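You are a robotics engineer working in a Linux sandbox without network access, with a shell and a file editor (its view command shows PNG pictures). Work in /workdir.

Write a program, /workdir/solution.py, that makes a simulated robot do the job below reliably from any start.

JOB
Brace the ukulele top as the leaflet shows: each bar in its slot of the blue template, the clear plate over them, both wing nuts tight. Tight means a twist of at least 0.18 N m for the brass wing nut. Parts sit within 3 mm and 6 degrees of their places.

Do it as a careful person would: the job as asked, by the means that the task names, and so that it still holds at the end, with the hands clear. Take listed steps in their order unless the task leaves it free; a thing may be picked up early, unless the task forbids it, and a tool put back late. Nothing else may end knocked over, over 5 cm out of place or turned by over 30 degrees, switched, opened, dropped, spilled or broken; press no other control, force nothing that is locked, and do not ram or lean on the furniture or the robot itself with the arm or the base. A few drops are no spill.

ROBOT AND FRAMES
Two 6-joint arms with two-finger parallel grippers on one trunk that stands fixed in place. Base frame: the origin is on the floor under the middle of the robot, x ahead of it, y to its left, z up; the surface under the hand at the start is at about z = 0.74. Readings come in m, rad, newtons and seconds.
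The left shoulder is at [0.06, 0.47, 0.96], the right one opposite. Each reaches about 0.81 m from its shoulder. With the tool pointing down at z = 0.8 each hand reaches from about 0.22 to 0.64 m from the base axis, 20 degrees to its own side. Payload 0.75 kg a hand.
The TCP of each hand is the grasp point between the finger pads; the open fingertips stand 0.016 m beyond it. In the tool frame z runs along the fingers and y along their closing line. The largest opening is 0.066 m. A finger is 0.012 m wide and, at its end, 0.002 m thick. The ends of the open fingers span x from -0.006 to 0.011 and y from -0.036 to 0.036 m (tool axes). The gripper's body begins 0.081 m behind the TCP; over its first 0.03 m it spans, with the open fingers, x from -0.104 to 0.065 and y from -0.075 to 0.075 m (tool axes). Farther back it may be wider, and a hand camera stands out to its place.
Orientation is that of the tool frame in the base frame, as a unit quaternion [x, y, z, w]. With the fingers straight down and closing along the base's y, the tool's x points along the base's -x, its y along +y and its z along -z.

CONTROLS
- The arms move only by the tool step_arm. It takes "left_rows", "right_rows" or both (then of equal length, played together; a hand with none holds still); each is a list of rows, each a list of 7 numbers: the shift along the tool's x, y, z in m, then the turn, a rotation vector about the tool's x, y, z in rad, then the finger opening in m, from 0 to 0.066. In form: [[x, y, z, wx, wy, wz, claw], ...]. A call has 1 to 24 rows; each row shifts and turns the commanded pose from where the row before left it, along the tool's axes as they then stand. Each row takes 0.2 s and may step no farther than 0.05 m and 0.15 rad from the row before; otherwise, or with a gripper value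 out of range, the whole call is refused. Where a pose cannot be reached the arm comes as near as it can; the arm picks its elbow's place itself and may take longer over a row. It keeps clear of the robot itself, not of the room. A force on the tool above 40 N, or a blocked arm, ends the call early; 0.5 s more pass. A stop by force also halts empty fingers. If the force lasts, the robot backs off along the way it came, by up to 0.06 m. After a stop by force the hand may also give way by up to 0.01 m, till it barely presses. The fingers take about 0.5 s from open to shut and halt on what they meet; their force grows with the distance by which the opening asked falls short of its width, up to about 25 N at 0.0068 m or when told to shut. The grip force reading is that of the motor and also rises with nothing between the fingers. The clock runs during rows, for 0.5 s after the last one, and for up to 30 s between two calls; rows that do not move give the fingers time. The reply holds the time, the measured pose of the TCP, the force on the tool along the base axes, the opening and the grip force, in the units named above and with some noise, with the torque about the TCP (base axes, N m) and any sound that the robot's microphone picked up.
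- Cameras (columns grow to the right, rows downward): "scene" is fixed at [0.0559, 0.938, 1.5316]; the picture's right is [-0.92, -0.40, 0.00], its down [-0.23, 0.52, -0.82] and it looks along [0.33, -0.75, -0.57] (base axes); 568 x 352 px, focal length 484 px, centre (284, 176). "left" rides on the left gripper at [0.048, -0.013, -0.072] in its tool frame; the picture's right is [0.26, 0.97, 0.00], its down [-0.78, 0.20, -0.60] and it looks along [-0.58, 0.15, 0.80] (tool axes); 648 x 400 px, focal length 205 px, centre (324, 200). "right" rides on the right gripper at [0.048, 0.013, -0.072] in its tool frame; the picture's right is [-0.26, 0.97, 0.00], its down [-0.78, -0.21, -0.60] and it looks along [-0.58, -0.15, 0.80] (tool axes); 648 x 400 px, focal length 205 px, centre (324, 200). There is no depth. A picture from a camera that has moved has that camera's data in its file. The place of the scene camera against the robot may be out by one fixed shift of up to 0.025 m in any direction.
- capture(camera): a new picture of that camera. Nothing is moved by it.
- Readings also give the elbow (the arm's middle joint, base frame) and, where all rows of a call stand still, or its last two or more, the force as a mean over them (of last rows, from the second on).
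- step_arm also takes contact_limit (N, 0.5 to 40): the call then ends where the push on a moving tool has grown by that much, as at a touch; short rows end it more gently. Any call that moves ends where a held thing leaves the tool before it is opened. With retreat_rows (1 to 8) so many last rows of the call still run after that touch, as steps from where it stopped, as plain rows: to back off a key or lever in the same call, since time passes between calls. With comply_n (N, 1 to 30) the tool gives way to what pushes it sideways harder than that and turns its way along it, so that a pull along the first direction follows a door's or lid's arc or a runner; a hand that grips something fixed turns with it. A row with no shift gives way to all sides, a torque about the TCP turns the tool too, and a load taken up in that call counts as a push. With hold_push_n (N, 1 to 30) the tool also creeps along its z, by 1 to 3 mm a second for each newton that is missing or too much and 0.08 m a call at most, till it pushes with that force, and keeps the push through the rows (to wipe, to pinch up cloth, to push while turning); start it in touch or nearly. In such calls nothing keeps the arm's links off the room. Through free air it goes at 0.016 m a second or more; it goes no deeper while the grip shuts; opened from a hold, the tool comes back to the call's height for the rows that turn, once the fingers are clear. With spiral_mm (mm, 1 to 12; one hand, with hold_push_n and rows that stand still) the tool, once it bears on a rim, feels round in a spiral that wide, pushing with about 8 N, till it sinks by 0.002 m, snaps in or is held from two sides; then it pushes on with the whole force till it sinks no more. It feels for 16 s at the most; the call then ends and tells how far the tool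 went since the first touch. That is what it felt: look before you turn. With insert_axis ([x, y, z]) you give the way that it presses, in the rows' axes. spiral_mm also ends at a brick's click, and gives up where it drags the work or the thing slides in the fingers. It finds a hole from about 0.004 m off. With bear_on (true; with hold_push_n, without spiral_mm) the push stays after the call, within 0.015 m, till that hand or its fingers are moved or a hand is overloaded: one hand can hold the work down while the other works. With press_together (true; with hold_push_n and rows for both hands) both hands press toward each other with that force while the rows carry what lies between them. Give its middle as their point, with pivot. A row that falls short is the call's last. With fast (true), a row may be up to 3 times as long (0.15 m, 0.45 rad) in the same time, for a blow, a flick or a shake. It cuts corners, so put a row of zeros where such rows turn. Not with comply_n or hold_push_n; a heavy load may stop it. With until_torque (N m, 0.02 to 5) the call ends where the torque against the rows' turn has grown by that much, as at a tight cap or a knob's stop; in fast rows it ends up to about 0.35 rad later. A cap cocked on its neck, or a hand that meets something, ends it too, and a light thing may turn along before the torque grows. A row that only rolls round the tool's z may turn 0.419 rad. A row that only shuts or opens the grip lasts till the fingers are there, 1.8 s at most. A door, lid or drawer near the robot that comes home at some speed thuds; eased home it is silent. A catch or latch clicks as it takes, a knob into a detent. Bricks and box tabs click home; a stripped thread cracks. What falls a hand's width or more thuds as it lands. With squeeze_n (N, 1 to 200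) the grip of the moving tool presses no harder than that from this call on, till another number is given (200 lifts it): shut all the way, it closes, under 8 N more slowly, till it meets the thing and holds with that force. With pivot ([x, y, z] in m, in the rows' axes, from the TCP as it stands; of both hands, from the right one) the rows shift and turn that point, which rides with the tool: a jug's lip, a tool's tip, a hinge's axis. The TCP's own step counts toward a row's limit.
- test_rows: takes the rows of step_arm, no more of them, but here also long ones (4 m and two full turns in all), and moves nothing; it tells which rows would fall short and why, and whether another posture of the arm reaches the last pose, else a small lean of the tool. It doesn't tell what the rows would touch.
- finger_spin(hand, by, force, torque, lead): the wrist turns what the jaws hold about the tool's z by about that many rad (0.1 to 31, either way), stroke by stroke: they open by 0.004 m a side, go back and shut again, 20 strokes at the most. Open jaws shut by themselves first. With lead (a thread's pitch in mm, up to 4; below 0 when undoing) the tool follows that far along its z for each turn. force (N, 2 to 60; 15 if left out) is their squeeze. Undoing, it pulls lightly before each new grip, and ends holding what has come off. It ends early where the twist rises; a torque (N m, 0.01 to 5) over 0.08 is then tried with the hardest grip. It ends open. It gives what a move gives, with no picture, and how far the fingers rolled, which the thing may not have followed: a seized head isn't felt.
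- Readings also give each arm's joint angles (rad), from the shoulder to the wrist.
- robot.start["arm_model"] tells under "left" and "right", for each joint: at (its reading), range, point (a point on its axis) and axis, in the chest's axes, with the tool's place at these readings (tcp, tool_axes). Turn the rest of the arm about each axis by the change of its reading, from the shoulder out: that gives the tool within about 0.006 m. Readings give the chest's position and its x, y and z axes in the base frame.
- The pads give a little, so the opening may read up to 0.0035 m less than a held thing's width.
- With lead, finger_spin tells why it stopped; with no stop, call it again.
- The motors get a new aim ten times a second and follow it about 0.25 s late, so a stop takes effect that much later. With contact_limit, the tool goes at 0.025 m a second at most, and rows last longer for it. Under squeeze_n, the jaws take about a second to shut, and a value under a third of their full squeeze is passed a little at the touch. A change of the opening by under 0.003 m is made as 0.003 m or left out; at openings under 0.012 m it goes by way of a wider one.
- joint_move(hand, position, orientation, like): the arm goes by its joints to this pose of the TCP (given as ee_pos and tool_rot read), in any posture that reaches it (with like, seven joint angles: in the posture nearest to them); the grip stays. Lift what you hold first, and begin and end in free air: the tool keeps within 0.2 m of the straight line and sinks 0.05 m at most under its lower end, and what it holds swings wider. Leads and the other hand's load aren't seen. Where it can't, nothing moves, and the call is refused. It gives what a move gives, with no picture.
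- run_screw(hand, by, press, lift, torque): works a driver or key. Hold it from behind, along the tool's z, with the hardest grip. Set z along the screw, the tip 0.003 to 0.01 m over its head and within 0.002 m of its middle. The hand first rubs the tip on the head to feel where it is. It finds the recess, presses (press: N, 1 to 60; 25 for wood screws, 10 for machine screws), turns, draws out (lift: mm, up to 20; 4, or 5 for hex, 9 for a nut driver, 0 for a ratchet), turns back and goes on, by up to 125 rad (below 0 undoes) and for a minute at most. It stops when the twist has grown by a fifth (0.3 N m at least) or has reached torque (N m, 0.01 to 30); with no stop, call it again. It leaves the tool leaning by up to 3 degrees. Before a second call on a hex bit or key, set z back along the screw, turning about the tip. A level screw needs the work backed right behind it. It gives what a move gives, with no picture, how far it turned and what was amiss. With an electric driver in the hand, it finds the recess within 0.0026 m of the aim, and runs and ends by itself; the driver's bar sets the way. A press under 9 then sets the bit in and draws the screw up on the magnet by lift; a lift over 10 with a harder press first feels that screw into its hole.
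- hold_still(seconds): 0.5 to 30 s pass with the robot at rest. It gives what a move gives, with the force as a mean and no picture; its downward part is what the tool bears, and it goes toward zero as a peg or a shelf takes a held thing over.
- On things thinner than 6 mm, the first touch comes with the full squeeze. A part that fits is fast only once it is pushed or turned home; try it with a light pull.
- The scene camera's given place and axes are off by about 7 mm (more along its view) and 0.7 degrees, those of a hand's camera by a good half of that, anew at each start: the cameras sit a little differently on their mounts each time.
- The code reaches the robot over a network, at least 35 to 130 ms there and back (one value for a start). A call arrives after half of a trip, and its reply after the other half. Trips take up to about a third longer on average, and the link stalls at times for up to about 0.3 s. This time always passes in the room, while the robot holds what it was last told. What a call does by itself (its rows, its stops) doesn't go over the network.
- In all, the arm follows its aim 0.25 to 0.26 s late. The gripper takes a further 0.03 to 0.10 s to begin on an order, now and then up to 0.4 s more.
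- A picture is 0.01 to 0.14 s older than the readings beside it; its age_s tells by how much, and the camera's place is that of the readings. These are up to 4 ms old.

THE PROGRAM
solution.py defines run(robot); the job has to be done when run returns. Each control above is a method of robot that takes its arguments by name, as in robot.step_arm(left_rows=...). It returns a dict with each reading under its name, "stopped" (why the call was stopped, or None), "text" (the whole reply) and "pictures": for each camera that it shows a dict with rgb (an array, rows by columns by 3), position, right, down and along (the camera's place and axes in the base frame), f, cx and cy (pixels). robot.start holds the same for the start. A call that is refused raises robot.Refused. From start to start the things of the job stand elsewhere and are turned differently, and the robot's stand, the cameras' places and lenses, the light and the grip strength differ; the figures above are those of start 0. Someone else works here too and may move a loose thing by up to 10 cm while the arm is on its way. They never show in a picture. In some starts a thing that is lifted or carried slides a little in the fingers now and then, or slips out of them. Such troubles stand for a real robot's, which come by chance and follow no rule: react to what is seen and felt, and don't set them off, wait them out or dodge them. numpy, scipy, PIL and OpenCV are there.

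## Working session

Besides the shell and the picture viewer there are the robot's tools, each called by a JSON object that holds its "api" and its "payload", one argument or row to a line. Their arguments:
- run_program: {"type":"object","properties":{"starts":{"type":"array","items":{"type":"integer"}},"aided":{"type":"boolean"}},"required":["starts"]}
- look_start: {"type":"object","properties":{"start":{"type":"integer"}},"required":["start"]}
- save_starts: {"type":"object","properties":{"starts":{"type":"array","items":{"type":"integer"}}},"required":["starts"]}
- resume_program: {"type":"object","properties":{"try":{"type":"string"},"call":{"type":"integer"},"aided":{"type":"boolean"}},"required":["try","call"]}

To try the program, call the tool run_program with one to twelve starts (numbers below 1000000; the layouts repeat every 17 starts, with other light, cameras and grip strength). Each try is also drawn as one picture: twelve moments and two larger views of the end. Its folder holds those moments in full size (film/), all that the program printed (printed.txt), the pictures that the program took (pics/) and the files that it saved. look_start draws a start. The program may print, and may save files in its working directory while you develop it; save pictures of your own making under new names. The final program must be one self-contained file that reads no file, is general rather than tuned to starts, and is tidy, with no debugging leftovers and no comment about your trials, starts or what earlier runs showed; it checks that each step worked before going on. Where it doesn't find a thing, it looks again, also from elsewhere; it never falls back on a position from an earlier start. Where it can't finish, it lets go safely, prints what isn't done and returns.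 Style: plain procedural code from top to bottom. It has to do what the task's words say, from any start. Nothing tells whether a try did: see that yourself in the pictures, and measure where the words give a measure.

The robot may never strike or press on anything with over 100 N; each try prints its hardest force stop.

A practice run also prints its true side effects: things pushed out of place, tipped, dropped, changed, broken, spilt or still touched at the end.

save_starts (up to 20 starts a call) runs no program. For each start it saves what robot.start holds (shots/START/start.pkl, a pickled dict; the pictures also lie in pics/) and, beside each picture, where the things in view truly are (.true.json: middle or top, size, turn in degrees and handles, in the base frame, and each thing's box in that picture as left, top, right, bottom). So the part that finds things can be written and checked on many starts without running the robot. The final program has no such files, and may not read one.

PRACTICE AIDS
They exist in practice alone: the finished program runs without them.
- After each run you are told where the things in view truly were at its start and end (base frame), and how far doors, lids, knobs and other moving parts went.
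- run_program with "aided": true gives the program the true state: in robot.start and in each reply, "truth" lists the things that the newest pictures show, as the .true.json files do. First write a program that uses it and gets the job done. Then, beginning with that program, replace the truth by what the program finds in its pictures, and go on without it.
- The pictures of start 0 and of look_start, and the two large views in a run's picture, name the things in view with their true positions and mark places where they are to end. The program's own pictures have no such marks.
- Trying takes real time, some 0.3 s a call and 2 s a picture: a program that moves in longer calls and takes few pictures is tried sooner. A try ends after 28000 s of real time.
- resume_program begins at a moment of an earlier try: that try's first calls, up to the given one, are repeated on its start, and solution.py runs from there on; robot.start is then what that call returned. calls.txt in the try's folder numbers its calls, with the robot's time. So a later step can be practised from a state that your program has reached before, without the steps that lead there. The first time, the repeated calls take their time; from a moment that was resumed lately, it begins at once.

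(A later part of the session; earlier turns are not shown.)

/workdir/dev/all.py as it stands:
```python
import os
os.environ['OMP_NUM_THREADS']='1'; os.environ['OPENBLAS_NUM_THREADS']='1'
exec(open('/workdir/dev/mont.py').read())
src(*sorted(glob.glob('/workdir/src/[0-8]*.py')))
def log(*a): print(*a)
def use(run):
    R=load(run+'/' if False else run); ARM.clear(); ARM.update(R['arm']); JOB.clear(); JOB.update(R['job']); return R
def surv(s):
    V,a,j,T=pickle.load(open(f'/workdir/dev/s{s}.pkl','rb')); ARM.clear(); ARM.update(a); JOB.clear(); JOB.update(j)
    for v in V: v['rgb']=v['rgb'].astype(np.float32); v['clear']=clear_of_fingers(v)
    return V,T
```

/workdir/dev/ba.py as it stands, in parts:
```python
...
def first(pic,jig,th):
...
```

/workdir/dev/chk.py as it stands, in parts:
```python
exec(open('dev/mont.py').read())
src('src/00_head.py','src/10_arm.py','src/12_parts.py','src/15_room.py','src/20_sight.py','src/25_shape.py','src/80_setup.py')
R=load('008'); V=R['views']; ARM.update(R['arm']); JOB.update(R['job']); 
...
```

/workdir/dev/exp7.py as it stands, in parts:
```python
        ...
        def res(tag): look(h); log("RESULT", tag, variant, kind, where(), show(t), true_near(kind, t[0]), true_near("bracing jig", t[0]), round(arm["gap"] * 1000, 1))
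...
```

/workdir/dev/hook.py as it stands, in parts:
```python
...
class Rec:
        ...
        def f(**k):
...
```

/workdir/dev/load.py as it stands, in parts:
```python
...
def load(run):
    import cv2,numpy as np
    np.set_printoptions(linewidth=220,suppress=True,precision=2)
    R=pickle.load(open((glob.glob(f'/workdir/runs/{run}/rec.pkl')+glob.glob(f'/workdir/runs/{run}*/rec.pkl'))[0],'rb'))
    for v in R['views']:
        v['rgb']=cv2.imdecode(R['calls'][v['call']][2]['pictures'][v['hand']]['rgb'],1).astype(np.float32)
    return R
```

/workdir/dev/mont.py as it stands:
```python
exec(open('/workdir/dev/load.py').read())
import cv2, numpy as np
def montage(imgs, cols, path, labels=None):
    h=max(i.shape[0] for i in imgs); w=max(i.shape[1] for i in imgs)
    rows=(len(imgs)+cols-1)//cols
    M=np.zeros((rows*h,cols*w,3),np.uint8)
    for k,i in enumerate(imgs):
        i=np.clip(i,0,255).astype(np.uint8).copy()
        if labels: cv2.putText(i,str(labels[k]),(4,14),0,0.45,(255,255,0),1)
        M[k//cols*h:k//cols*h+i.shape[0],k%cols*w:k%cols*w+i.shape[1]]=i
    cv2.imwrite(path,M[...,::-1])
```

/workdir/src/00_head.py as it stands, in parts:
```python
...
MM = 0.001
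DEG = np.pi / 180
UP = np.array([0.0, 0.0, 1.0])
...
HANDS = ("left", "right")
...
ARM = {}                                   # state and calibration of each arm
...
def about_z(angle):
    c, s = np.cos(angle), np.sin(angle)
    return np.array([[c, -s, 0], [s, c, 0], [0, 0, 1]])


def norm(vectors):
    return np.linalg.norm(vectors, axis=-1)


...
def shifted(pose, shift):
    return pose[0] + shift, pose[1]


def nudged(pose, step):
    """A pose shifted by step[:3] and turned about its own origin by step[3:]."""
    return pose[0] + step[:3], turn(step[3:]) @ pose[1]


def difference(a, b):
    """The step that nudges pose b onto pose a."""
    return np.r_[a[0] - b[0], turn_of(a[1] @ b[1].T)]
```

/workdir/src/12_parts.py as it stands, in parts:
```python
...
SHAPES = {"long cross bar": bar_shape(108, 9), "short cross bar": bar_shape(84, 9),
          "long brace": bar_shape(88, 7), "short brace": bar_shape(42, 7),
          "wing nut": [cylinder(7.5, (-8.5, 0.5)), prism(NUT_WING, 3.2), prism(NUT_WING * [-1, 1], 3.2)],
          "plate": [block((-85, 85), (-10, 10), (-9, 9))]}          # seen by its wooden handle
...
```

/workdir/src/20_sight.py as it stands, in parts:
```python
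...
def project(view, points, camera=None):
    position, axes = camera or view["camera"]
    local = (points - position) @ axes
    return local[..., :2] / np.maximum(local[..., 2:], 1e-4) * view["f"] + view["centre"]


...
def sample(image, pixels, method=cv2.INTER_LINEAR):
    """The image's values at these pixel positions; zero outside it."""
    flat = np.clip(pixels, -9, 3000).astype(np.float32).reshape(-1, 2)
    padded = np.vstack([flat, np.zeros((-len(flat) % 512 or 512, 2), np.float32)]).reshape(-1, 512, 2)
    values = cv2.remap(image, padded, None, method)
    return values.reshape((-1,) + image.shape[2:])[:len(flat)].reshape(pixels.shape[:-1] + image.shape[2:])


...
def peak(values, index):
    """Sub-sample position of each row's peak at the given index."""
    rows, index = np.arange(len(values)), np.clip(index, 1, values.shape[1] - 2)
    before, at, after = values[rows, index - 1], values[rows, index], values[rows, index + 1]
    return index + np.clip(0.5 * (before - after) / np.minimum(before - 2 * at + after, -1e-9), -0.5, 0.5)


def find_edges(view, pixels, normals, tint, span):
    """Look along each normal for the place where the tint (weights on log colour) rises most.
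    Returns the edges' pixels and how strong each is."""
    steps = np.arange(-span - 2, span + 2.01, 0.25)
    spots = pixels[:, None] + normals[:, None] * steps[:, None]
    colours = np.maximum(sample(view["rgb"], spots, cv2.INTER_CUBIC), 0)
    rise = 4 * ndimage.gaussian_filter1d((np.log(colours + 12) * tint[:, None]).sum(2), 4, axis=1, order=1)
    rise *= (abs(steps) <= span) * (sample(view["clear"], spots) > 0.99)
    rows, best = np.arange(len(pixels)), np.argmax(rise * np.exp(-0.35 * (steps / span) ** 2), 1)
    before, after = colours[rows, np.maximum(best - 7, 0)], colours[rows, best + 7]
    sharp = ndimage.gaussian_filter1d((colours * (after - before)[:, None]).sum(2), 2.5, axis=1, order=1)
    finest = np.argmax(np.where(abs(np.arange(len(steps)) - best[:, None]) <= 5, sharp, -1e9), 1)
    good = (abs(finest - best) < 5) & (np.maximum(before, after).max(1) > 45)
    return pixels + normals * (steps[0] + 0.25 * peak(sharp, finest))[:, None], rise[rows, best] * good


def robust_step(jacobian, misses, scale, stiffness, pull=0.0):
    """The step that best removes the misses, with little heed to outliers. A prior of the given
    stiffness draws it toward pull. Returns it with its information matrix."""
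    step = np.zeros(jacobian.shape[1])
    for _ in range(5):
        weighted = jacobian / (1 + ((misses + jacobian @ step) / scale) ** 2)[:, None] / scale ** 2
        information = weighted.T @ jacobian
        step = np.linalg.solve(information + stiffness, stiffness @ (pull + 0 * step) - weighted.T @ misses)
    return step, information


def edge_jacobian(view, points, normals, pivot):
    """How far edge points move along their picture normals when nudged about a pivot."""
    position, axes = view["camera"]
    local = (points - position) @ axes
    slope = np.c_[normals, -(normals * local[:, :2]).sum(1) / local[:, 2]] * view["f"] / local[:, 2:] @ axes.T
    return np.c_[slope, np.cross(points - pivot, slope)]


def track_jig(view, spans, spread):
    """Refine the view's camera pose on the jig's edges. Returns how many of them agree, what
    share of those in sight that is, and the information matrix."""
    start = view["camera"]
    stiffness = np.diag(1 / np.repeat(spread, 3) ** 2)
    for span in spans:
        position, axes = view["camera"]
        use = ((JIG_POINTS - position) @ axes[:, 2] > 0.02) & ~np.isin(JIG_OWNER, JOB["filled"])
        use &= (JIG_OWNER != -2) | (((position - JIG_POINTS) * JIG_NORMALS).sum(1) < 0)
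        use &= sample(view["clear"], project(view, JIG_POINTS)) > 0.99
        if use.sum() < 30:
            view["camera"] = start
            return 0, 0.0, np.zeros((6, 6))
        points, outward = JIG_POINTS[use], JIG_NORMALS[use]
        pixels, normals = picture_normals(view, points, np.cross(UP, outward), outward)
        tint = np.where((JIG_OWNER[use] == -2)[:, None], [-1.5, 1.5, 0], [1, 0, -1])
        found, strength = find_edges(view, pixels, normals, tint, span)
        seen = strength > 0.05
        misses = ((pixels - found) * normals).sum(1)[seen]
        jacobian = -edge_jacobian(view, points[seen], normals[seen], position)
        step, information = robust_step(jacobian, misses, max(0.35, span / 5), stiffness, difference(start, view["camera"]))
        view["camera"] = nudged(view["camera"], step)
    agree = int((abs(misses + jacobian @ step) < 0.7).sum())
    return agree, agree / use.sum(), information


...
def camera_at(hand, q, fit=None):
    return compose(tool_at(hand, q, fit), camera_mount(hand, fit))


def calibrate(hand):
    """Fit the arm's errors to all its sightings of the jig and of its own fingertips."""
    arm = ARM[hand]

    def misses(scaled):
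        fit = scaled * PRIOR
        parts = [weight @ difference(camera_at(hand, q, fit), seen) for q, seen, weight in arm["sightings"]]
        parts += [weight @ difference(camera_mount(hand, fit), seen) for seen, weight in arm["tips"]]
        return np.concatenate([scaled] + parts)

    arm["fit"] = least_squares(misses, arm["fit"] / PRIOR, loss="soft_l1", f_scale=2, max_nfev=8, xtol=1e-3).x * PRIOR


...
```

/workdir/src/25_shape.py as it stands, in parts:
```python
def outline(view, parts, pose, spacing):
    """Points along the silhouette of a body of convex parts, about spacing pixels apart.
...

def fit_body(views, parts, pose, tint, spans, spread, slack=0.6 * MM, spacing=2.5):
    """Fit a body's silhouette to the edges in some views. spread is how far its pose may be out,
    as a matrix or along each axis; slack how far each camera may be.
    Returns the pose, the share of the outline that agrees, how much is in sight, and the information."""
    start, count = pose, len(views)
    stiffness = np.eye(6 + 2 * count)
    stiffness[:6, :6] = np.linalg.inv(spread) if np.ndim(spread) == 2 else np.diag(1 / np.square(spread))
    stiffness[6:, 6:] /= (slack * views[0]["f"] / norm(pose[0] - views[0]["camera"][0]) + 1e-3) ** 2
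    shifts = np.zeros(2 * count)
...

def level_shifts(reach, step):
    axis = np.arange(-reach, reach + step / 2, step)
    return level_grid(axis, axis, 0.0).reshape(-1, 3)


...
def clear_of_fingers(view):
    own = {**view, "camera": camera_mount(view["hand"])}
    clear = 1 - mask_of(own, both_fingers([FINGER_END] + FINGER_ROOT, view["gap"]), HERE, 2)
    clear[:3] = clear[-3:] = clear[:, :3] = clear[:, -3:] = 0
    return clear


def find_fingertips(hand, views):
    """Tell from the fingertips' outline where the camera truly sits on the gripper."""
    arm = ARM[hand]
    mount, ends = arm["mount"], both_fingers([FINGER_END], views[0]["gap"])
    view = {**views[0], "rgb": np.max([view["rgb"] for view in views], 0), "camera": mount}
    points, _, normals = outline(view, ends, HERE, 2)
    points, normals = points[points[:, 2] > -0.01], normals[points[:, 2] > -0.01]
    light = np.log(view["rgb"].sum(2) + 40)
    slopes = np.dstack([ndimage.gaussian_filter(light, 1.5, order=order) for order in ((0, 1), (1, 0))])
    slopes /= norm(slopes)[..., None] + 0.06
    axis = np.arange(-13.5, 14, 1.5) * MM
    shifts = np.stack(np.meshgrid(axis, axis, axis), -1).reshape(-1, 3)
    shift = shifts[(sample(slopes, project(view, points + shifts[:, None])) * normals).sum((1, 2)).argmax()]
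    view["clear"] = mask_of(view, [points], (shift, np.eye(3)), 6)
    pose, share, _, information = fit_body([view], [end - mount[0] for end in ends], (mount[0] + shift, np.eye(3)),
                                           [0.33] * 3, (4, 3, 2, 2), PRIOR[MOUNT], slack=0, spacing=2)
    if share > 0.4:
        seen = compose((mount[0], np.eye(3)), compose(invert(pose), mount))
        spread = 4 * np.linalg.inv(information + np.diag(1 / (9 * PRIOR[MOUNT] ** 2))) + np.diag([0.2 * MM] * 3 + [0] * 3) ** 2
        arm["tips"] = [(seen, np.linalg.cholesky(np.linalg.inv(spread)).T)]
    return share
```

```bash
cd /workdir && for d in runs/014*; do echo $d; grep -E "RESULT|Error|STOP" $d/log.txt | sed -E 's/ p-?0.0 r-?0.0//; s/RESULT //; s/\[ *([-0-9.]+) +([-0-9.]+) +([-0-9.]+) +[-0-9.]+ +[-0-9.]+ +([-0-9.]+) *\]/[\1 \2 \3 \4]/; s/^\[[0-9]+ [0-9]+s\] //; s/(long|short) (cross|brace)( bar)?//; s/,37 y/ y/; s/ T0\) [0-9.]+$/)/' | cut -c1-130; done
```

```text
runs/014_start10
above 0  [0.03 0.56 5.94 -2.66] (0.0,-92.2,36.2 y0.0) (0,-91,44 y0 T1) (0,0 y-90)
caged 0  [0.41 0.69 4.24 -3.7] (0.0,-92.2,36.2 y0.0) (0,-91,40 y0 T1) (0,0 y-90)
swept 0  [0.95 -1.15 3.16 0.2] (0.0,-92.2,36.2 y0.0) (0,-93,39 y0 T0) (0,0 y-90)
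free 0  [1.67 -1.04 35.56 -1.66] (0.0,-92.2,36.2 y0.0) (1,-92,36 y0 T0) (0,0 y-90)
above 0  [-1.21 1.1 6.12 -3.25] (0.0,-18.2,36.2 y0.0) (1,-17,43 y0 T0) (0,0 y-90)
caged 0  [-1.27 1.35 4.73 -1.59] (0.0,-18.2,36.2 y0.0) (0,-17,36 y0 T2) (0,0 y-90)
swept 0  [-1.07 0.4 1.7 4.81] (0.0,-18.2,36.2 y0.0) (0,-18,36 y0 T0) (0,0 y-90)
free 0  [-0.71 -0.09 34.42 2.49] (0.0,-18.2,36.2 y0.0) (0,-18,36 y0 T0) (0,0 y-90)
above 0  [1.71 -0.96 4.86 2.06] (0.0,43.3,36.2 y-90.0) (-1,45,41 y-90 T1) (0,0 y-90)
caged 0  [2.31 -0.95 3.86 2.59] (0.0,43.3,36.2 y-90.0) (-1,45,38 y-90 T3) (0,0 y-90)
swept 0  [-2.12 0.73 2.93 -3.76] (0.0,43.3,36.2 y-90.0) (1,44,36 y-90 T2) (0,0 y-90)
free 0  [-1.92 0.69 34.25 3.54] (0.0,43.3,36.2 y-90.0) (1,44,36 y-90 T0) (0,0 y-90)
above 0  [-0.31 -0.33 5.5 1.92] (30.9,42.3,36.2 y-100.0) (30,42,42 y-100 T0) (0,0 y-90)
caged 0  [-0.09 -0.54 5.41 2.] (30.9,42.3,36.2 y-100.0) (30,42,36 y-100 T0) (0,0 y-90)
swept 0  [-1.99 1.32 3.25 3.27] (30.9,42.3,36.2 y-100.0) (32,43,36 y-100 T0) (0,0 y-90)
free 0  [-0.9 1.13 35.48 0.92] (30.9,42.3,36.2 y-100.0) (32,43,36 y-100 T0) (0,0 y-90)
above 0  [2.16 -0.55 4.68 -0.73] (-30.9,42.3,36.2 y-80.0) (-31,45,41 y-80 T2) (0,0 y-90)
caged 0  [2.47 -0.55 4. -0.5] (-30.9,42.3,36.2 y-80.0) (-31,44,38 y-79 T3) (0,0 y-90)
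swept 0  [-2.7 0.97 3.47 -5.02] (-30.9,42.3,36.2 y-80.0) (-30,43,36 y-80 T5) (0,0 y-90)
free 0  [-1.6 0.26 35.17 -1.96] (-30.9,42.3,36.2 y-80.0) (-31,43,36 y-80 T0) (0,0 y-90)
above 0  [0.02 -1.12 5.96 -0.76] (27.0,105.7,36.2 y160.0) (28,107,42 y160 T1) (0,0 y-90)
caged 0  [0.25 -1.55 4.74 -2.81] (27.0,105.7,36.2 y160.0) (28,107,41 y160 T1) (0,0 y-90)
swept 0  [0.92 -0.4 2.56 1.42] (27.0,105.7,36.2 y160.0) (27,107,36 y160 T0) (0,0 y-90)
free 0  [0.03 0.08 34.76 4.82] (27.0,105.7,36.2 y160.0) (27,107,36 y160 T0) (0,0 y-90)
above 0  [-0.17 0.38 6.78 2.69] (-27.0,105.7,36.2 y20.0) (-23,107,41 y19 T3) (0,0 y-90)
caged 0  [-0.26 0.41 6.3 1.5] (-27.0,105.7,36.2 y20.0) (-24,107,39 y20 T8) (0,0 y-90)
swept 0  [-0.95 0.09 2.42 7.68] (-27.0,105.7,36.2 y20.0) (-25,106,39 y20 T7) (0,0 y-90)
free 0  [-2.71 -1.03 35.21 2.99] (-27.0,105.7,36.2 y20.0) (-25,106,39 y20 T7) (0,0 y-90)
runs/014_start12
above 1  [-1.56 1.24 4.79 0.74] (0.0,-92.2,36.2 y0.0) (-2,-91,42 y0 T1) (0,0 y-90)
caged 1  [-1.64 0.95 4.1 0.44] (0.0,-92.2,36.2 y0.0) (-2,-91,41 y-1 T3) (0,0 y-90)
swept 1  [2.88 -1.67 3.69 1.38] (0.0,-92.2,36.2 y0.0) (0,-93,38 y0 T3) (0,0 y-90)
free 1  [0.53 -1.62 32.65 -4.04] (0.0,-92.2,36.2 y0.0) (0,-93,36 y0 T0) (0,0 y-90)
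above 1  [-1.05 -0.03 6.97 0.91] (0.0,-18.2,36.2 y180.0) (1,-19,45 y-180 T1) (0,0 y-90)
caged 1  [-1.51 -0.8 6.21 -0.89] (0.0,-18.2,36.2 y180.0) (1,-18,36 y180 T0) (0,0 y-90)
swept 1  [3.66 -0.12 2.56 -4.81] (0.0,-18.2,36.2 y180.0) (-1,-18,36 y180 T0) (0,0 y-90)
free 1  [-0.06 -0.5 31.59 -4.95] (0.0,-18.2,36.2 y180.0) (-1,-18,36 y180 T0) (0,0 y-90)
above 1  [0.46 1.25 5.4 -1.77] (0.0,43.3,36.2 y-90.0) (2,44,43 y-90 T1) (0,0 y-90)
caged 1  [0.95 0.71 3.45 -1.63] (0.0,43.3,36.2 y-90.0) (1,44,41 y-90 T3) (0,0 y-90)
swept 1  [0.88 -0.23 2.15 -1.43] (0.0,43.3,36.2 y-90.0) (0,44,36 y-90 T0) (0,0 y-90)
free 1  [-1.06 -0.14 34.01 -3.51] (0.0,43.3,36.2 y-90.0) (0,44,36 y-90 T0) (0,0 y-90)
above 1  [-0.68 -0.19 6.45 -2.71] (30.9,42.3,36.2 y-100.0) (31,43,44 y-100 T1) (0,0 y-90)
caged 1  [-1.09 -0.33 6.1 3.01] (30.9,42.3,36.2 y-100.0) (31,44,36 y-100 T0) (0,0 y-90)
swept 1  [2.91 0.54 2.67 4.1] (30.9,42.3,36.2 y-100.0) (31,43,36 y-100 T0) (0,0 y-90)
free 1  [-0.78 1.05 34.04 -2.96] (30.9,42.3,36.2 y-100.0) (31,43,36 y-100 T0) (0,0 y-90)
above 1  [-1.92 -0.13 6.51 -1.59] (-30.9,42.3,36.2 y-80.0) (-31,40,43 y-79 T1) (0,0 y-90)
caged 1  [-1.43 0.07 6.08 -2.73] (-30.9,42.3,36.2 y-80.0) (-31,41,39 y-79 T3) (0,0 y-90)
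swept 1  [3.52 0.84 1.29 -3.36] (-30.9,42.3,36.2 y-80.0) (-30,43,36 y-80 T0) (0,0 y-90)
free 1  [0.4 0.91 32.69 -5.21] (-30.9,42.3,36.2 y-80.0) (-30,43,36 y-80 T0) (0,0 y-90)
above 1  [-0.96 -1.75 5.44 -2.05] (27.0,105.7,36.2 y160.0) (29,107,41 y160 T0) (0,0 y-90)
caged 1  [-0.62 -1.03 4.97 -2.19] (27.0,105.7,36.2 y160.0) (28,107,41 y159 T3) (0,0 y-90)
swept 1  [2.71 0.81 3.05 5.89] (27.0,105.7,36.2 y160.0) (27,105,36 y160 T1) (0,0 y-90)
free 1  [1.04 0.54 34.27 2.07] (27.0,105.7,36.2 y160.0) (27,105,36 y160 T0) (0,0 y-90)
above 1  [-2.28 2.8 4.54 -0.47] (-27.0,105.7,36.2 y20.0) (27,105,36 y160 T0) (0,0 y-90)
caged 1  [-2.21 3.36 3.28 -0.15] (-27.0,105.7,36.2 y20.0) (27,105,36 y160 T0) (0,0 y-90)
swept 1  [3.45 -1.13 1.26 -6.34] (-27.0,105.7,36.2 y20.0) (27,105,36 y160 T0) (0,0 y-90)
free 1  [0.08 -0.21 34.22 -2.28] (-27.0,105.7,36.2 y20.0) (27,105,36 y160 T0) (0,0 y-90)
runs/014_start27
above 0  [-0.11 0.08 6.65 3.75] (0.0,-92.2,36.2 y0.0) (0,-92,44 y0 T1) (0,0 y-90)
caged 0  [-0.37 0.9 4.71 4.02] (0.0,-92.2,36.2 y0.0) (0,-92,36 y0 T0) (0,0 y-90)
swept 0  [0.36 0.1 1.98 -7.26] (0.0,-92.2,36.2 y0.0) (0,-92,36 y0 T0) (0,0 y-90)
free 0  [1.5 -0.35 33.88 0.21] (0.0,-92.2,36.2 y0.0) (0,-92,36 y0 T0) (0,0 y-90)
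above 0  [0.29 1.52 4.67 -2.16] (0.0,-18.2,36.2 y0.0) (0,-17,41 y0 T1) (0,0 y-90)
caged 0  [-0.68 1.36 2.81 -3.55] (0.0,-18.2,36.2 y0.0) (0,-17,41 y0 T5) (0,0 y-90)
swept 0  [-2.59 0.53 1.24 1.78] (0.0,-18.2,36.2 y0.0) (0,-18,36 y0 T0) (0,0 y-90)
free 0  [-2.46 -0.37 35.22 9.08] (0.0,-18.2,36.2 y0.0) (0,-18,36 y0 T0) (0,0 y-90)
above 0  [-0.27 -0.24 5.85 0.3] (0.0,43.3,36.2 y-90.0) (0,46,41 y-89 T0) (0,0 y-90)
caged 0  [1.1 -1.24 4.35 0.68] (0.0,43.3,36.2 y-90.0) (0,46,38 y-90 T3) (0,0 y-90)
swept 0  [-2.07 -0.18 2.99 -3.15] (0.0,43.3,36.2 y-90.0) (0,44,36 y-90 T0) (0,0 y-90)
free 0  [-1. 0.14 34.9 -1.91] (0.0,43.3,36.2 y-90.0) (0,44,36 y-90 T0) (0,0 y-90)
above 0  [-0.05 0.38 5.59 -3.66] (30.9,42.3,36.2 y-100.0) (31,42,42 y-100 T0) (0,0 y-90)
caged 0  [0.1 -0.03 4.86 -1.88] (30.9,42.3,36.2 y-100.0) (32,43,36 y-100 T0) (0,0 y-90)
swept 0  [-2.72 0.91 3.44 -3.16] (30.9,42.3,36.2 y-100.0) (32,42,36 y-100 T0) (0,0 y-90)
free 0  [0.07 1.73 35.36 -3.71] (30.9,42.3,36.2 y-100.0) (32,42,36 y-100 T0) (0,0 y-90)
above 0  [1.29 0.81 5.94 1.42] (-30.9,42.3,36.2 y-80.0) (-31,49,42 y-80 T1) (0,0 y-90)
caged 0  [1.39 0.74 5.77 1.4] (-30.9,42.3,36.2 y-80.0) (-31,49,39 y-80 T3) (0,0 y-90)
swept 0  [-2.8 0.87 2.55 -5.95] (-30.9,42.3,36.2 y-80.0) (-31,47,39 y-80 T3) (0,0 y-90)
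free 0  [-2.22 0.2 35.62 1.11] (-30.9,42.3,36.2 y-80.0) (-31,47,39 y-80 T3) (0,0 y-90)
above 0  [-0.34 -1.51 6.88 -0.17] (27.0,105.7,36.2 y160.0) (28,107,44 y160 T1) (0,0 y-90)
caged 0  [0.21 -2. 5.21 -3.13] (27.0,105.7,36.2 y160.0) (28,107,41 y160 T0) (0,0 y-90)
swept 0  [-1.34 0.25 2.86 -0.65] (27.0,105.7,36.2 y160.0) (28,106,36 y160 T0) (0,0 y-90)
free 0  [-2.38 -0.03 35.2 -0.11] (27.0,105.7,36.2 y160.0) (28,105,36 y160 T0) (0,0 y-90)
above 0  [-0.34 -0.83 6.42 -1.85] (-27.0,105.7,36.2 y20.0) (-26,105,42 y20 T1) (0,0 y-90)
caged 0  [-0.65 -0.77 6.13 6.17] (-27.0,105.7,36.2 y20.0) (-26,105,41 y20 T3) (0,0 y-90)
swept 0  [-1.21 -0.58 3.07 7.54] (-27.0,105.7,36.2 y20.0) (-27,106,36 y19 T0) (0,0 y-90)
free 0  [-2.59 -0.67 35.89 9.28] (-27.0,105.7,36.2 y20.0) (-27,106,36 y19 T0) (0,0 y-90)
runs/014_start3
above 0  [0.06 0. 5.83 0.87] (0.0,-92.2,36.2 y0.0) (0,-92,43 y0 T1) (0,0 y-90)
caged 0  [0.2 -0.52 5.29 0.68] (0.0,-92.2,36.2 y0.0) (0,-92,36 y0 T0) (0,0 y-90)
swept 0  [1.28 -1.43 3.88 -0.89] (0.0,-92.2,36.2 y0.0) (0,-93 y0 T10) (0,0,37 y-90)
free 0  [1.94 -0.62 35.7 -2.25] (0.0,-92.2,36.2 y0.0) (0,-92,36 y0 T0) (0,0 y-90)
above 0  [1.02 0.43 5.16 -0.13] (0.0,43.3,36.2 y-90.0) (0,45,41 y-90 T1) (0,0 y-90)
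caged 0  [1.13 0.33 4.99 -2.14] (0.0,43.3,36.2 y-90.0) (0,45,36 y-90 T0) (0,0 y-90)
swept 0  [-2.32 1.72 4.48 -1.49] (0.0,43.3,36.2 y-90.0) (1,44,36 y-90 T9) (0,0 y-90)
free 0  [-0.66 1.8 36.56 -5.51] (0.0,43.3,36.2 y-90.0) (0,44,36 y-90 T0) (0,0 y-90)
above 0  [0.83 -1.13 5.15 -4.61] (30.9,42.3,36.2 y-100.0) (30,44,41 y-100 T1) (0,0 y-90)
caged 0  [0.48 -1.36 5.15 -4.43] (30.9,42.3,36.2 y-100.0) (30,44,41 y-101 T4) (0,0 y-90)
swept 0  [-1.22 1.08 3.26 5.7] (30.9,42.3,36.2 y-100.0) (32,43,36 y-100 T1) (0,0 y-90)
free 0  [-0.88 0.46 35.18 3.4] (30.9,42.3,36.2 y-100.0) (32,43,36 y-100 T0) (0,0 y-90)
above 0  [1.27 -0.83 4.81 -5.27] (-30.9,42.3,36.2 y-80.0) (-32,44,41 y-80 T1) (0,0 y-90)
caged 0  [1.29 -0.91 4.8 -7.36] (-30.9,42.3,36.2 y-80.0) (-32,43,36 y-80 T0) (0,0 y-90)
swept 0  [-3.65 0.53 3.41 -6.5] (-30.9,42.3,36.2 y-80.0) (-30,43,36 y-80 T2) (0,0 y-90)
free 0  [-1.17 1.04 35.57 -0.92] (-30.9,42.3,36.2 y-80.0) (-30,43,36 y-80 T0) (0,0 y-90)
above 0  [0.92 -0.81 6.65 -3.85] (27.0,105.7,36.2 y160.0) (26,107,42 y160 T1) (0,0 y-90)
caged 0  [1.16 -1.58 5.27 -4.79] (27.0,105.7,36.2 y160.0) (27,107,41 y160 T0) (0,0 y-90)
swept 0  [0.31 0.87 2.04 -6.66] (27.0,105.7,36.2 y160.0) (27,106,36 y159 T0) (0,0 y-90)
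free 0  [-1.05 2.1 35.11 -1.41] (27.0,105.7,36.2 y160.0) (27,105,36 y160 T0) (0,0 y-90)
above 0  [-0.53 0.58 6.09 0.44] (-27.0,105.7,36.2 y-160.0) (-26,106,42 y-160 T1) (0,0 y-90)
caged 0  [-0.02 -0.27 5.36 0.43] (-27.0,105.7,36.2 y-160.0) (-26,106,36 y-161 T0) (0,0 y-90)
swept 0  [-0.06 0.83 3.78 -1.2] (-27.0,105.7,36.2 y-160.0) (-27,106,36 y-160 T0) (0,0 y-90)
free 0  [-1.08 2.74 36.29 -8.04] (-27.0,105.7,36.2 y-160.0) (-27,105,36 y-160 T0) (0,0 y-90)
```

```bash
cd /workdir
for s in 12 10 27; do grep -E "plan|hover|grasp|gap|grip|lifted" runs/014_start$s/log.txt | if [ $s = 27 ]; then sed -n 29,35p; else tail -7; fi | cut -c1-170; echo; done; python3 - <<'E'
exec(open('dev/all.py').read())
ims=[]
for s,k in ((12,6),(10,6),(27,4)):
    R=load(f'014_start{s}'); V=[v for v in R['views'] if v['tag']=='work'][7*k:]
    ims+=[cv2.resize(v['rgb'][0:260,220:480],None,fx=1.2,fy=1.2,interpolation=cv2.INTER_CUBIC) for v in (V[0],V[1],V[2],V[3],V[6])]
montage(ims,5,'v/a.png')
E
```

```text
[163 300s] plan left short brace 0.042 (3.4,0.0,14.0 y180.0 p0.0 r180.0)
[165 304s] hover 0.095 (54.0,252.0,13.5 y-95.0 p0.0 r0.0) 0.0 1.0 (-13,221,13 y-91 T0)
[167 308s] at grasp [-1.41 -0.84 -0.69  0.76  2.2   2.5 ]
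[168 309s] gap 0.0 7.0 [-1.51 -0.78 -0.37  1.47  4.12  4.53]
[170 311s] grip short brace 0.0 0.42 [0. 0. 0. 0. 0. 0.] [ 4.    0.4   0.75 26.18 10.47 12.22]
[170 311s] lifted (49.8,254.2,55.0 y-92.2 p0.0 r0.4) (-13,221,13 y-91 T0) 0.0
[173 318s] grip short brace 0.17 0.37 [-1.62 -0.06  0.07 -6.32  0.62  6.73] [ 3.71  0.23  0.73 24.05 10.46 10.77]

[151 252s] plan left short brace 0.339 (11.4,0.0,13.5 y180.0 p21.0 r180.0)
[153 255s] hover 0.439 (-63.3,285.1,13.7 y-21.6 p0.0 r0.0) 0.134 1.0 (-67,287,13 y-22 T0)
[155 259s] at grasp [ 0.14 -0.31 -0.61 -4.    0.79 -1.49]
[156 260s] gap 5.9 7.0 [ 0.52 -0.41 -0.3  -4.47 -0.82 -1.47]
[158 262s] grip short brace 0.0 0.43 [0. 0. 0. 0. 0. 0.] [ 4.    0.4   0.75 26.18 10.47 12.22]
[158 262s] lifted (-63.2,285.4,53.7 y-21.9 p0.8 r0.1) (-63,286,54 y-22 T1) 5.9
[160 265s] grip short brace 0.5 0.5 [ 3.32  0.02 -0.53 65.18  0.52  9.44] [ 0.28  0.15  0.7  10.16 10.43  8.7 ]

[110 188s] plan left long brace 0.131 (5.3,0.0,14.1 y180.0 p7.0 r180.0)
[112 191s] hover 0.608 (24.9,238.8,13.5 y-89.9 p-0.0 r0.1) 0.141 1.0 (25,238,13 y-90 T0)
[114 194s] at grasp [ 0.08  0.39 -0.48  0.86  3.06 -5.95]
[115 196s] gap 5.9 7.0 [ 0.32 -0.07  0.52  2.1   0.52 -3.65]
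[117 197s] grip long brace 0.55 0.58 [-4.65 -0.07 -0.11 -7.35  0.02  0.4 ] [ 0.97  0.11  0.69  7.76 10.08  2.89]
[117 197s] lifted (26.8,231.9,55.3 y-89.8 p0.3 r1.1) (27,237,56 y-90 T1) 5.9
[119 200s] grip long brace 0.33 0.57 [-0.17 -0.09 -0.91 20.58 -0.57  9.21] [ 0.79  0.1   0.57 10.76 10.05  3.51]
```

View /workdir/v/a.png

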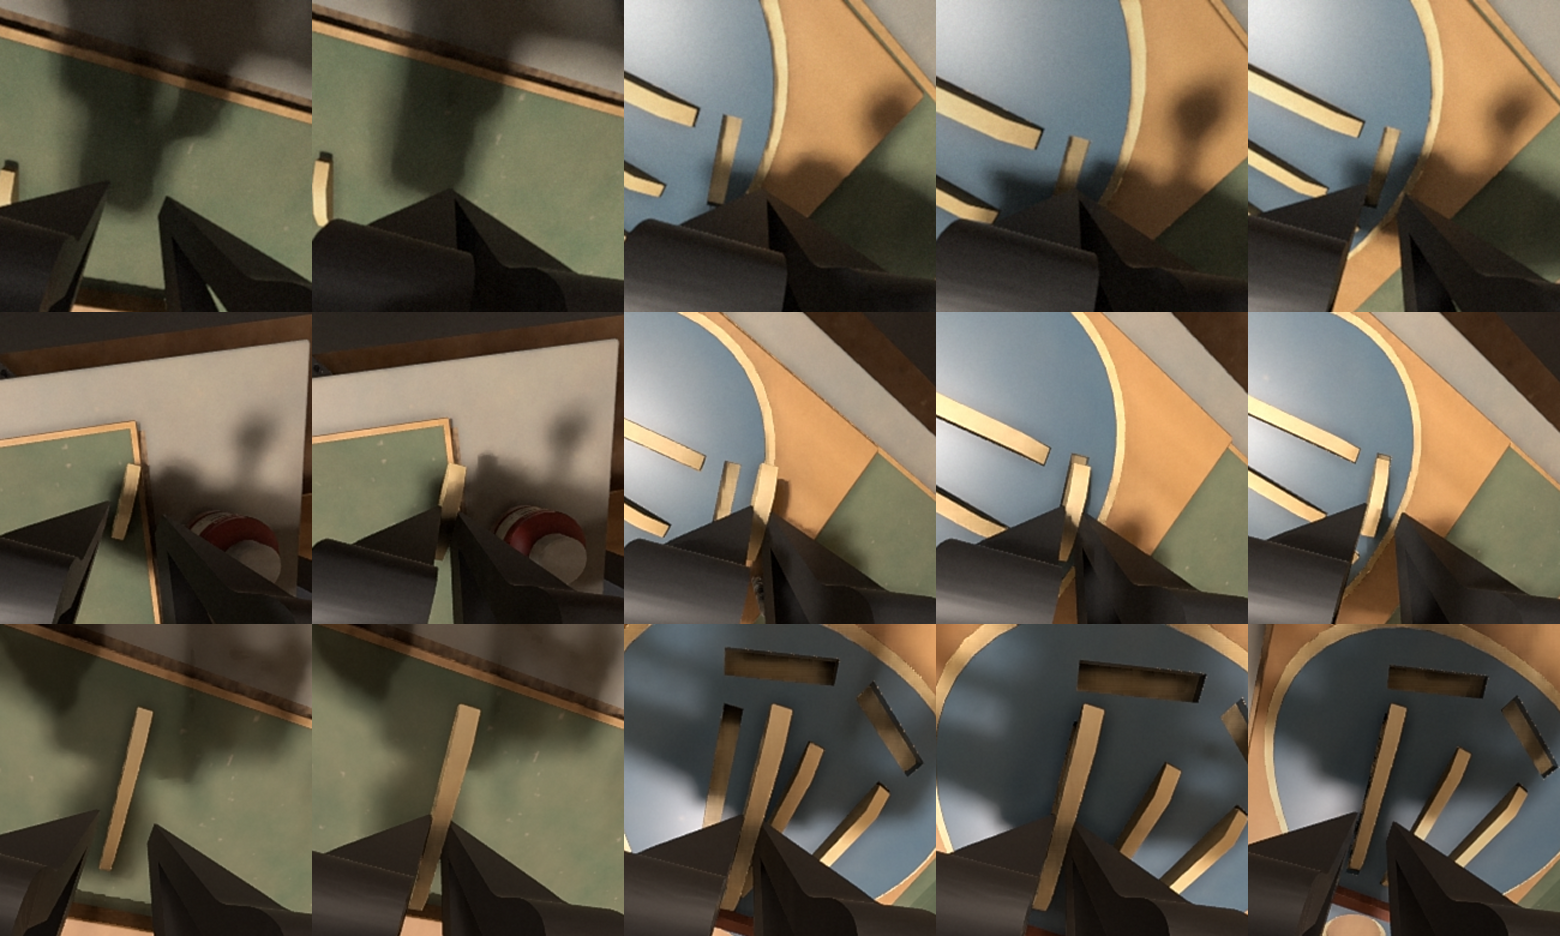

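```bash
cd /workdir && cat >> dev/all.py <<'E'
def draw(v,parts,pose,k=4,r=None,pts=None,col=(0,255,0)):
    P,px,n=outline(v,parts,pose,2); c=px.mean(0); r=r or int(np.abs(px-c).max()+12)
    M=np.array([[k,0,k*(r-c[0])],[0,k,k*(r-c[1])]]); im=cv2.warpAffine(v['rgb'],M,(2*r*k,2*r*k),flags=cv2.INTER_CUBIC)
    for p in px: cv2.circle(im,tuple(np.round(M@[*p,1]).astype(int)),1,col,-1)
    for p in (pts if pts is not None else []): cv2.circle(im,tuple(np.round(M@[*p,1]).astype(int)),1,(255,0,255),-1)
    return im
E
python3 - <<'E'
exec(open('dev/all.py').read())
R=use('014_start27'); v=[v for v in R['views'] if v['tag']=='work'][28]; v['clear']=clear_of_fingers(v)
pose=(np.array([24.9,238.8,13.5])*MM,about_z(-89.9*DEG)); parts=SHAPES['long brace']
P,px,n=outline(v,parts,pose,2.5); f,s=find_edges(v,px,n,np.tile((-1.5,1,.5),(len(px),1)),4)
print(s[::3]); 
for i in (10,40,70):
    c=sample(v['rgb'],px[i]+n[i]*np.arange(-5,6)[:,None]); print(c.T.astype(int), np.log(c+12)@[-1.5,1,.5])
a=draw(v,parts,pose,4,pts=f[s>.025])
t=np.log(v['rgb']+12)@np.float32([-1.5,1,.5]); b=draw({**v,'rgb':np.dstack([(t+.8)*300]*3)},parts,pose,4)
montage([a,b],2,'v/a.png')
E
```

```text
[0.08 0.   0.   0.   0.   0.   0.   0.   0.   0.   0.   0.   0.   0.   0.   0.   0.   0.   0.   0.12 0.12 0.   0.   0.   0.   0.   0.   0.   0.   0.   0.   0.   0.   0.   0.   0.   0.   0.   0.   0.   0.  ]
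[[165 164 165 168 156  84  46  46  47  49  50]
 [131 130 131 134 127  65  37  43  45  48  49]
 [ 89  88  88  94  92  39  19  28  30  33  33]] [-0.49 -0.5  -0.5  -0.47 -0.42 -0.53 -0.48 -0.23 -0.2  -0.17 -0.17]
[[147 147 147 149 138  89  47  44  47  49  51]
 [111 111 111 114 108  68  36  39  43  46  47]
 [ 70  69  69  72  71  39  15  21  26  28  29]] [-0.59 -0.59 -0.6  -0.57 -0.52 -0.57 -0.59 -0.35 -0.28 -0.27 -0.27]
[[139 138 139 135 101  66  46  43  45  46  47]
 [104 102 103 103  78  53  42  43  45  46  47]
 [ 64  62  65  68  49  34  26  29  32  33  33]] [-0.61 -0.62 -0.6  -0.55 -0.53 -0.45 -0.27 -0.15 -0.13 -0.12 -0.12]
```

View /workdir/v/a.png

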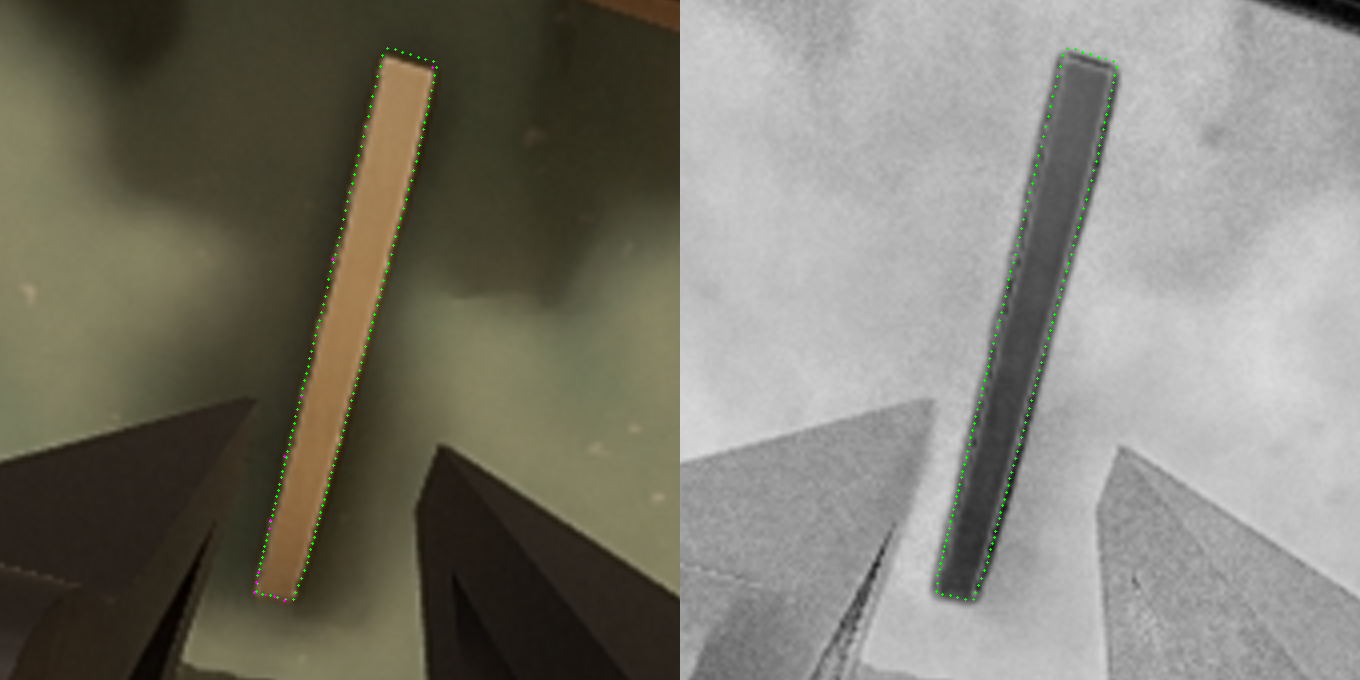

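```bash
cd /workdir && cp -r src dev/src_v1 && python3 - <<'E'
s=open('src/20_sight.py').read()
a=s.index('def find_edges'); b=s.index('def robust_step')
s=s[:a]+'''def tint_gate(rise):
    """How well an edge suits a body, by how much the tint rises on leaving the body."""
    return np.clip(0.4 + rise / 0.25, 0.2, 1)


def find_edges(view, pixels, normals, tint, span):
    """Look along each normal for a sharp edge across which the tint (weights on log colour) rises.
    Returns the edges' pixels and their merit, from 0 to 1."""
    steps = np.arange(-span - 3, span + 3.6, 1 / 3)
    spots = pixels[:, None] + normals[:, None] * steps[:, None]
    colours = np.maximum(sample(view["rgb"], spots, cv2.INTER_CUBIC), 0)
    slope = 3 * norm(ndimage.gaussian_filter1d(colours, 2, axis=1, order=1))
    shade = ndimage.uniform_filter1d((np.log(colours + 12) * tint[:, None]).sum(2), 5, axis=1)
    merit = slope / (slope + 0.06 * ndimage.uniform_filter1d(norm(colours), 15, axis=1) + 2.5)
    merit *= tint_gate(np.roll(shade, -9, 1) - np.roll(shade, 6, 1)) * (abs(steps) <= span)
    merit *= (slope >= np.roll(slope, 1, 1)) * (slope > np.roll(slope, -1, 1)) * (sample(view["clear"], spots) > 0.99)
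    best = np.argmax(merit * np.exp(-0.35 * (steps / span) ** 2), 1)
    return pixels + normals * (steps[0] + peak(slope, best) / 3)[:, None], merit[np.arange(len(pixels)), best]


'''+s[b:]
s=s.replace("seen = strength > 0.05","seen = strength > 0.3")
open('src/20_sight.py','w').write(s)

s=open('src/25_shape.py').read()
a=s.index('def fit_body'); b=s.index('def level_shifts')
s=s[:a]+'''def outline_weights(parts, pose, points):
    """Weights that make each end of a body count as much as its middle."""
    along = (points - pose[0]) @ pose[1][:, 0]
    group = np.digitize(along, np.array([-1, 1]) * abs(max(part[:, 0].max() for part in parts) - 13 * MM))
    return 1 / (np.bincount(group)[group] + 2.0)


def fit_body(views, parts, pose, tint, spans, spread, slack=0.6 * MM, spacing=2.5):
    """Fit a body's silhouette to the edges in some views. spread is how far its pose may be out,
    as a matrix or along each axis; slack how far each camera may be.
    Returns the pose, the share of the outline in sight that agrees, and the information matrix."""
    start, count = pose, len(views)
    stiffness = np.eye(6 + 2 * count)
    stiffness[:6, :6] = np.linalg.inv(spread) if np.ndim(spread) == 2 else np.diag(1 / np.square(spread))
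    stiffness[6:, 6:] /= (slack * views[0]["f"] / norm(pose[0] - views[0]["camera"][0]) + 1e-3) ** 2
    shifts = np.zeros(2 * count)
    for span in spans:
        found = [np.zeros((0, 11 + 2 * count))]
        for number, view in enumerate(views):
            points, pixels, normals = outline(view, parts, pose, spacing)
            pixels = pixels + shifts[2 * number:2 * number + 2]
            use = sample(view["clear"], pixels) > 0.99
            if use.any():
                points, pixels, normals = points[use], pixels[use], normals[use]
                edges, merit = find_edges(view, pixels, normals, np.tile(tint, (len(pixels), 1)), span)
                jacobian = np.c_[edge_jacobian(view, points, normals, pose[0]), np.zeros((len(points), 2 * count))]
                jacobian[:, 6 + 2 * number:8 + 2 * number] = normals
                found.append(np.c_[points, merit, ((pixels - edges) * normals).sum(1), jacobian])
        found = np.vstack(found)
        points, merit, misses, rows = found[:, :3], found[:, 3], found[:, 4], found[:, 5:]
        if (merit > 0.15).sum() < 8:
            return start, 0.0, np.zeros((6, 6))
        trust = np.clip((merit - 0.1) / 0.35, 0, 1)
        step, information = robust_step(rows, misses, max(0.4, span / 5), stiffness, np.r_[difference(start, pose), -shifts], trust)
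        weights = outline_weights(parts, pose, points)
        pose, shifts = nudged(pose, step[:6]), shifts + step[6:]
    return pose, (trust * np.exp(-((misses + rows @ step) / 0.9) ** 2)) @ weights / weights.sum(), information[:6, :6]


def edge_maps(view, tint):
    """The picture's edges, as vectors at twice their angle, and its tint."""
    if "edges" not in view:
        smooth = cv2.GaussianBlur(view["rgb"], (0, 0), 1.0)
        down, right = np.gradient(smooth, axis=(0, 1))
        double = np.dstack([(right ** 2 - down ** 2).sum(2), 2 * (right * down).sum(2)])
        slope = np.sqrt(norm(double))
        view["edges"] = double / (slope * (slope + 0.06 * norm(smooth) + 2.5) + 1e-6)[..., None]
        view["logs"] = np.log(smooth + 12)
    return view["edges"], view["logs"] @ np.float32(tint)


def search_body(views, parts, poses, tint, shifts):
    """Try each pose at each shift. Returns (score, pose) for each pose's best shift, best first."""
    maps, results = [edge_maps(view, tint) for view in views], []
    for pose in poses:
        total, seen = 0.0, 1e-9
        for view, (edges, shade) in zip(views, maps):
            points, _, normals = outline(view, parts, pose, 3.5)
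            pixels = project(view, points + shifts[:, None])
            clear, weights = sample(view["clear"], pixels), outline_weights(parts, pose, points)
            double = np.c_[normals[:, 0] ** 2 - normals[:, 1] ** 2, 2 * normals.prod(1)]
            gate = tint_gate(sample(shade, pixels + 3 * normals) - sample(shade, pixels - 2 * normals))
            total = total + ((sample(edges, pixels) * double).sum(2) * gate * clear) @ weights
            seen = seen + (0.8 * clear + 0.2) @ weights
        best = np.argmax(total / seen)
        results.append(((total / seen)[best], shifted(pose, shifts[best])))
    return sorted(results, key=lambda result: -result[0])


'''+s[b:]
s=s.replace("pose, share, _, information = fit_body([view], [end","pose, share, information = fit_body([view], [end")
open('src/25_shape.py','w').write(s)
s=open('src/20_sight.py').read()
s=s.replace("stiffness, pull=0.0):","stiffness, pull, trust=1.0):").replace("weighted = jacobian / (1 + ((misses + jacobian @ step) / scale) ** 2)[:, None] / scale ** 2","weighted = jacobian * (trust / (scale ** 2 + (misses + jacobian @ step) ** 2))[:, None]").replace("stiffness @ (pull + 0 * step)","stiffness @ pull")
open('src/20_sight.py','w').write(s)
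E
cat > dev/t_edges.py <<'E'
exec(open('dev/all.py').read())
new=find_edges
old={}; exec(open('dev/src_v1/20_sight.py').read().split('def find_edges')[1].split('def robust_step')[0].join(['def find_edges','']),globals(),old)
def oldf(*a):
    p,s=old['find_edges'](*a); return p,(s>0.05)*1.0
for s in (1,5,7,13,16):
    R=use(f'010_start{s}'); res={}
    for name,f in (('old',oldf),('new',new)):
        find_edges=f; o=[]; t=time.time()
        for v in R['views']:
            if v['tag']!='calib': continue
            v['camera']=shifted(camera_at(v['hand'],v['q']),1.7*MM*UP); v['clear']=clear_of_fingers(v); c=v['camera']
            a,sh,inf=track_jig(v,(6,4,3,2,2,2),(0.01,0.03)); o.append([sh,*difference(v['camera'],c)*1000])
        res[name]=np.array(o); print(s,name,res[name][:,0].mean().round(2),res[name][:,0].min().round(2),np.sqrt((res[name][:,1:]**2).mean(0)),res[name][:,3].mean().round(2),round(time.time()-t,1))
    find_edges=new
    for h in HANDS:
        t0=ARM[h]['tips'][0][0]; sh=find_fingertips(h,[v for v in R['views'] if v['hand']==h and v['tag']=='calib']); print('  tips',round(sh,2),difference(ARM[h]['tips'][0][0],t0)*1000)
E
python3 dev/t_edges.py
```

```text
1 old 0.71 0.55 [0.83 0.86 1.97 2.59 5.44 1.58] -1.89 0.7
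1 new 0.81 0.61 [1.54 1.28 2.02 3.73 7.75 2.15] -1.47 0.5
  tips 0.99 [ 0.01  0.02  0.01  0.12 -0.06  0.12]
  tips 0.96 [ 0.01 -0.01 -0.01 -0.12 -0.11 -0.07]
5 old 0.69 0.57 [0.53 1.41 1.86 2.48 5.89 3.24] -1.6 0.5
5 new 0.84 0.72 [0.87 1.72 1.91 4.11 6.76 3.74] -1.46 0.5
  tips 0.98 [ 0.02  0.07 -0.01  0.53 -0.12  0.35]
  tips 0.96 [ 0.01  0.01  0.01  0.07 -0.18  0.05]
7 old 0.71 0.5 [1.55 0.88 2.01 2.4  7.22 1.74] -1.94 0.5
7 new 0.84 0.73 [1.14 1.03 1.74 2.31 5.94 1.84] -1.62 0.5
  tips 0.98 [-0.01 -0.03  0.01 -0.25  0.07 -0.1 ]
  tips 0.96 [ 0.    0.04  0.    0.32 -0.07  0.15]
13 old 0.75 0.61 [1.06 0.99 2.3  3.2  5.96 1.72] -2.27 0.5
13 new 0.85 0.77 [1.36 1.23 2.21 4.25 6.77 1.71] -1.92 0.5
  tips 0.98 [ 0.01  0.02 -0.02  0.14 -0.02  0.1 ]
  tips 0.98 [-0.01 -0.06 -0.01 -0.4   0.16 -0.3 ]
16 old 0.72 0.58 [0.7  1.13 2.09 2.98 5.42 1.73] -2.04 0.5
16 new 0.85 0.77 [0.9  1.2  1.89 3.13 5.36 2.23] -1.73 0.5
  tips 0.99 [-0.01  0.02  0.01  0.1   0.1   0.09]
  tips 0.97 [ 0.01 -0.05 -0.01 -0.43  0.01 -0.24]
```

```bash
cd /workdir && cat > dev/t_edges.py <<'E'
exec(open('dev/all.py').read())
new=find_edges
old={}; exec(open('dev/src_v1/20_sight.py').read().split('def find_edges')[1].split('def robust_step')[0].join(['def find_edges','']),globals(),old)
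def oldf(*a):
    p,s=old['find_edges'](*a); return p,(s>0.05)*1.0
def half(v,p,n,t,s): return new(v,p,n,t*0.5,s)
def third(v,p,n,t,s): return new(v,p,n,t*0.3,s)
tot={}
for s in (1,5,7,13,16,9):
    for name,f in (('old',oldf),('new',new),('half',half),('third',third)):
        R=use(f'010_start{s}'); o=[];e=[];sh_=[]
        for h in HANDS:
            find_edges=f; ARM[h]['sightings']=[]
            for v in R['views']:
                if v['tag']!='calib' or v['hand']!=h: continue
                v['camera']=camera_at(h,v['q']); v['clear']=clear_of_fingers(v)
                a,sh,inf=track_jig(v,(6,4,3,2,2,2),(0.01,0.03)); sh_.append(sh)
                ARM[h]['sightings'].append((v['q'],v['camera'],np.linalg.cholesky(np.linalg.inv(6*np.linalg.inv(inf)+np.diag(np.repeat([.35*MM,.06*DEG],3)**2))).T))
            calibrate(h); calibrate(h)
            o+=[difference(camera_at(h,q),c)*1000 for q,c,_ in ARM[h]['sightings']]
        find_edges=new
        V=[v for v in R['views'] if v['tag']=='survey' and v['hand']=='left']
        for v in V: v['camera']=camera_at('left',v['q']); v['clear']=clear_of_fingers(v)
        T=pickle.load(open(f'dev/s{s}.pkl','rb'))[3]
        for t in T:
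            if t['name'] in SHAPES and t['tilt']==0 and t['yaw']==-90:
                p0=(np.r_[t['p'][:2],.0135],about_z(-90*DEG)); p,sh,_=fit_body(V,SHAPES[t['name']],p0,(-1.5,1,.5),(5,4,3,2,2),[.004]*3+[.05]*3); e.append([*(p[0]-p0[0])*1000,sh])
        tot.setdefault(name,[]).append((np.array(o),np.array(e),sh_))
for n,r in tot.items():
    o=np.vstack([x[0] for x in r]); e=np.vstack([x[1] for x in r]); print(n,np.mean(sum([x[2] for x in r],[])).round(2),np.sqrt((o**2).mean(0)),'bars mean',e.mean(0),'sd',e.std(0))
E
python3 dev/t_edges.py
```

```text
old 0.72 [0.97 0.64 0.59 2.16 5.05 2.03] bars mean [ 0.89  0.17 -0.31  0.87] sd [1.34 0.99 0.59 0.06]
new 0.84 [1.04 0.81 0.96 2.94 5.29 2.29] bars mean [ 1.04  0.31 -0.19  0.88] sd [1.18 0.9  0.5  0.06]
half 0.84 [0.96 0.82 0.9  3.02 5.1  2.29] bars mean [ 1.2   0.26 -0.12  0.88] sd [1.36 0.92 0.67 0.06]
third 0.85 [0.95 0.79 0.78 2.73 4.95 2.27] bars mean [ 1.22  0.26 -0.16  0.88] sd [1.33 0.91 0.66 0.06]
```

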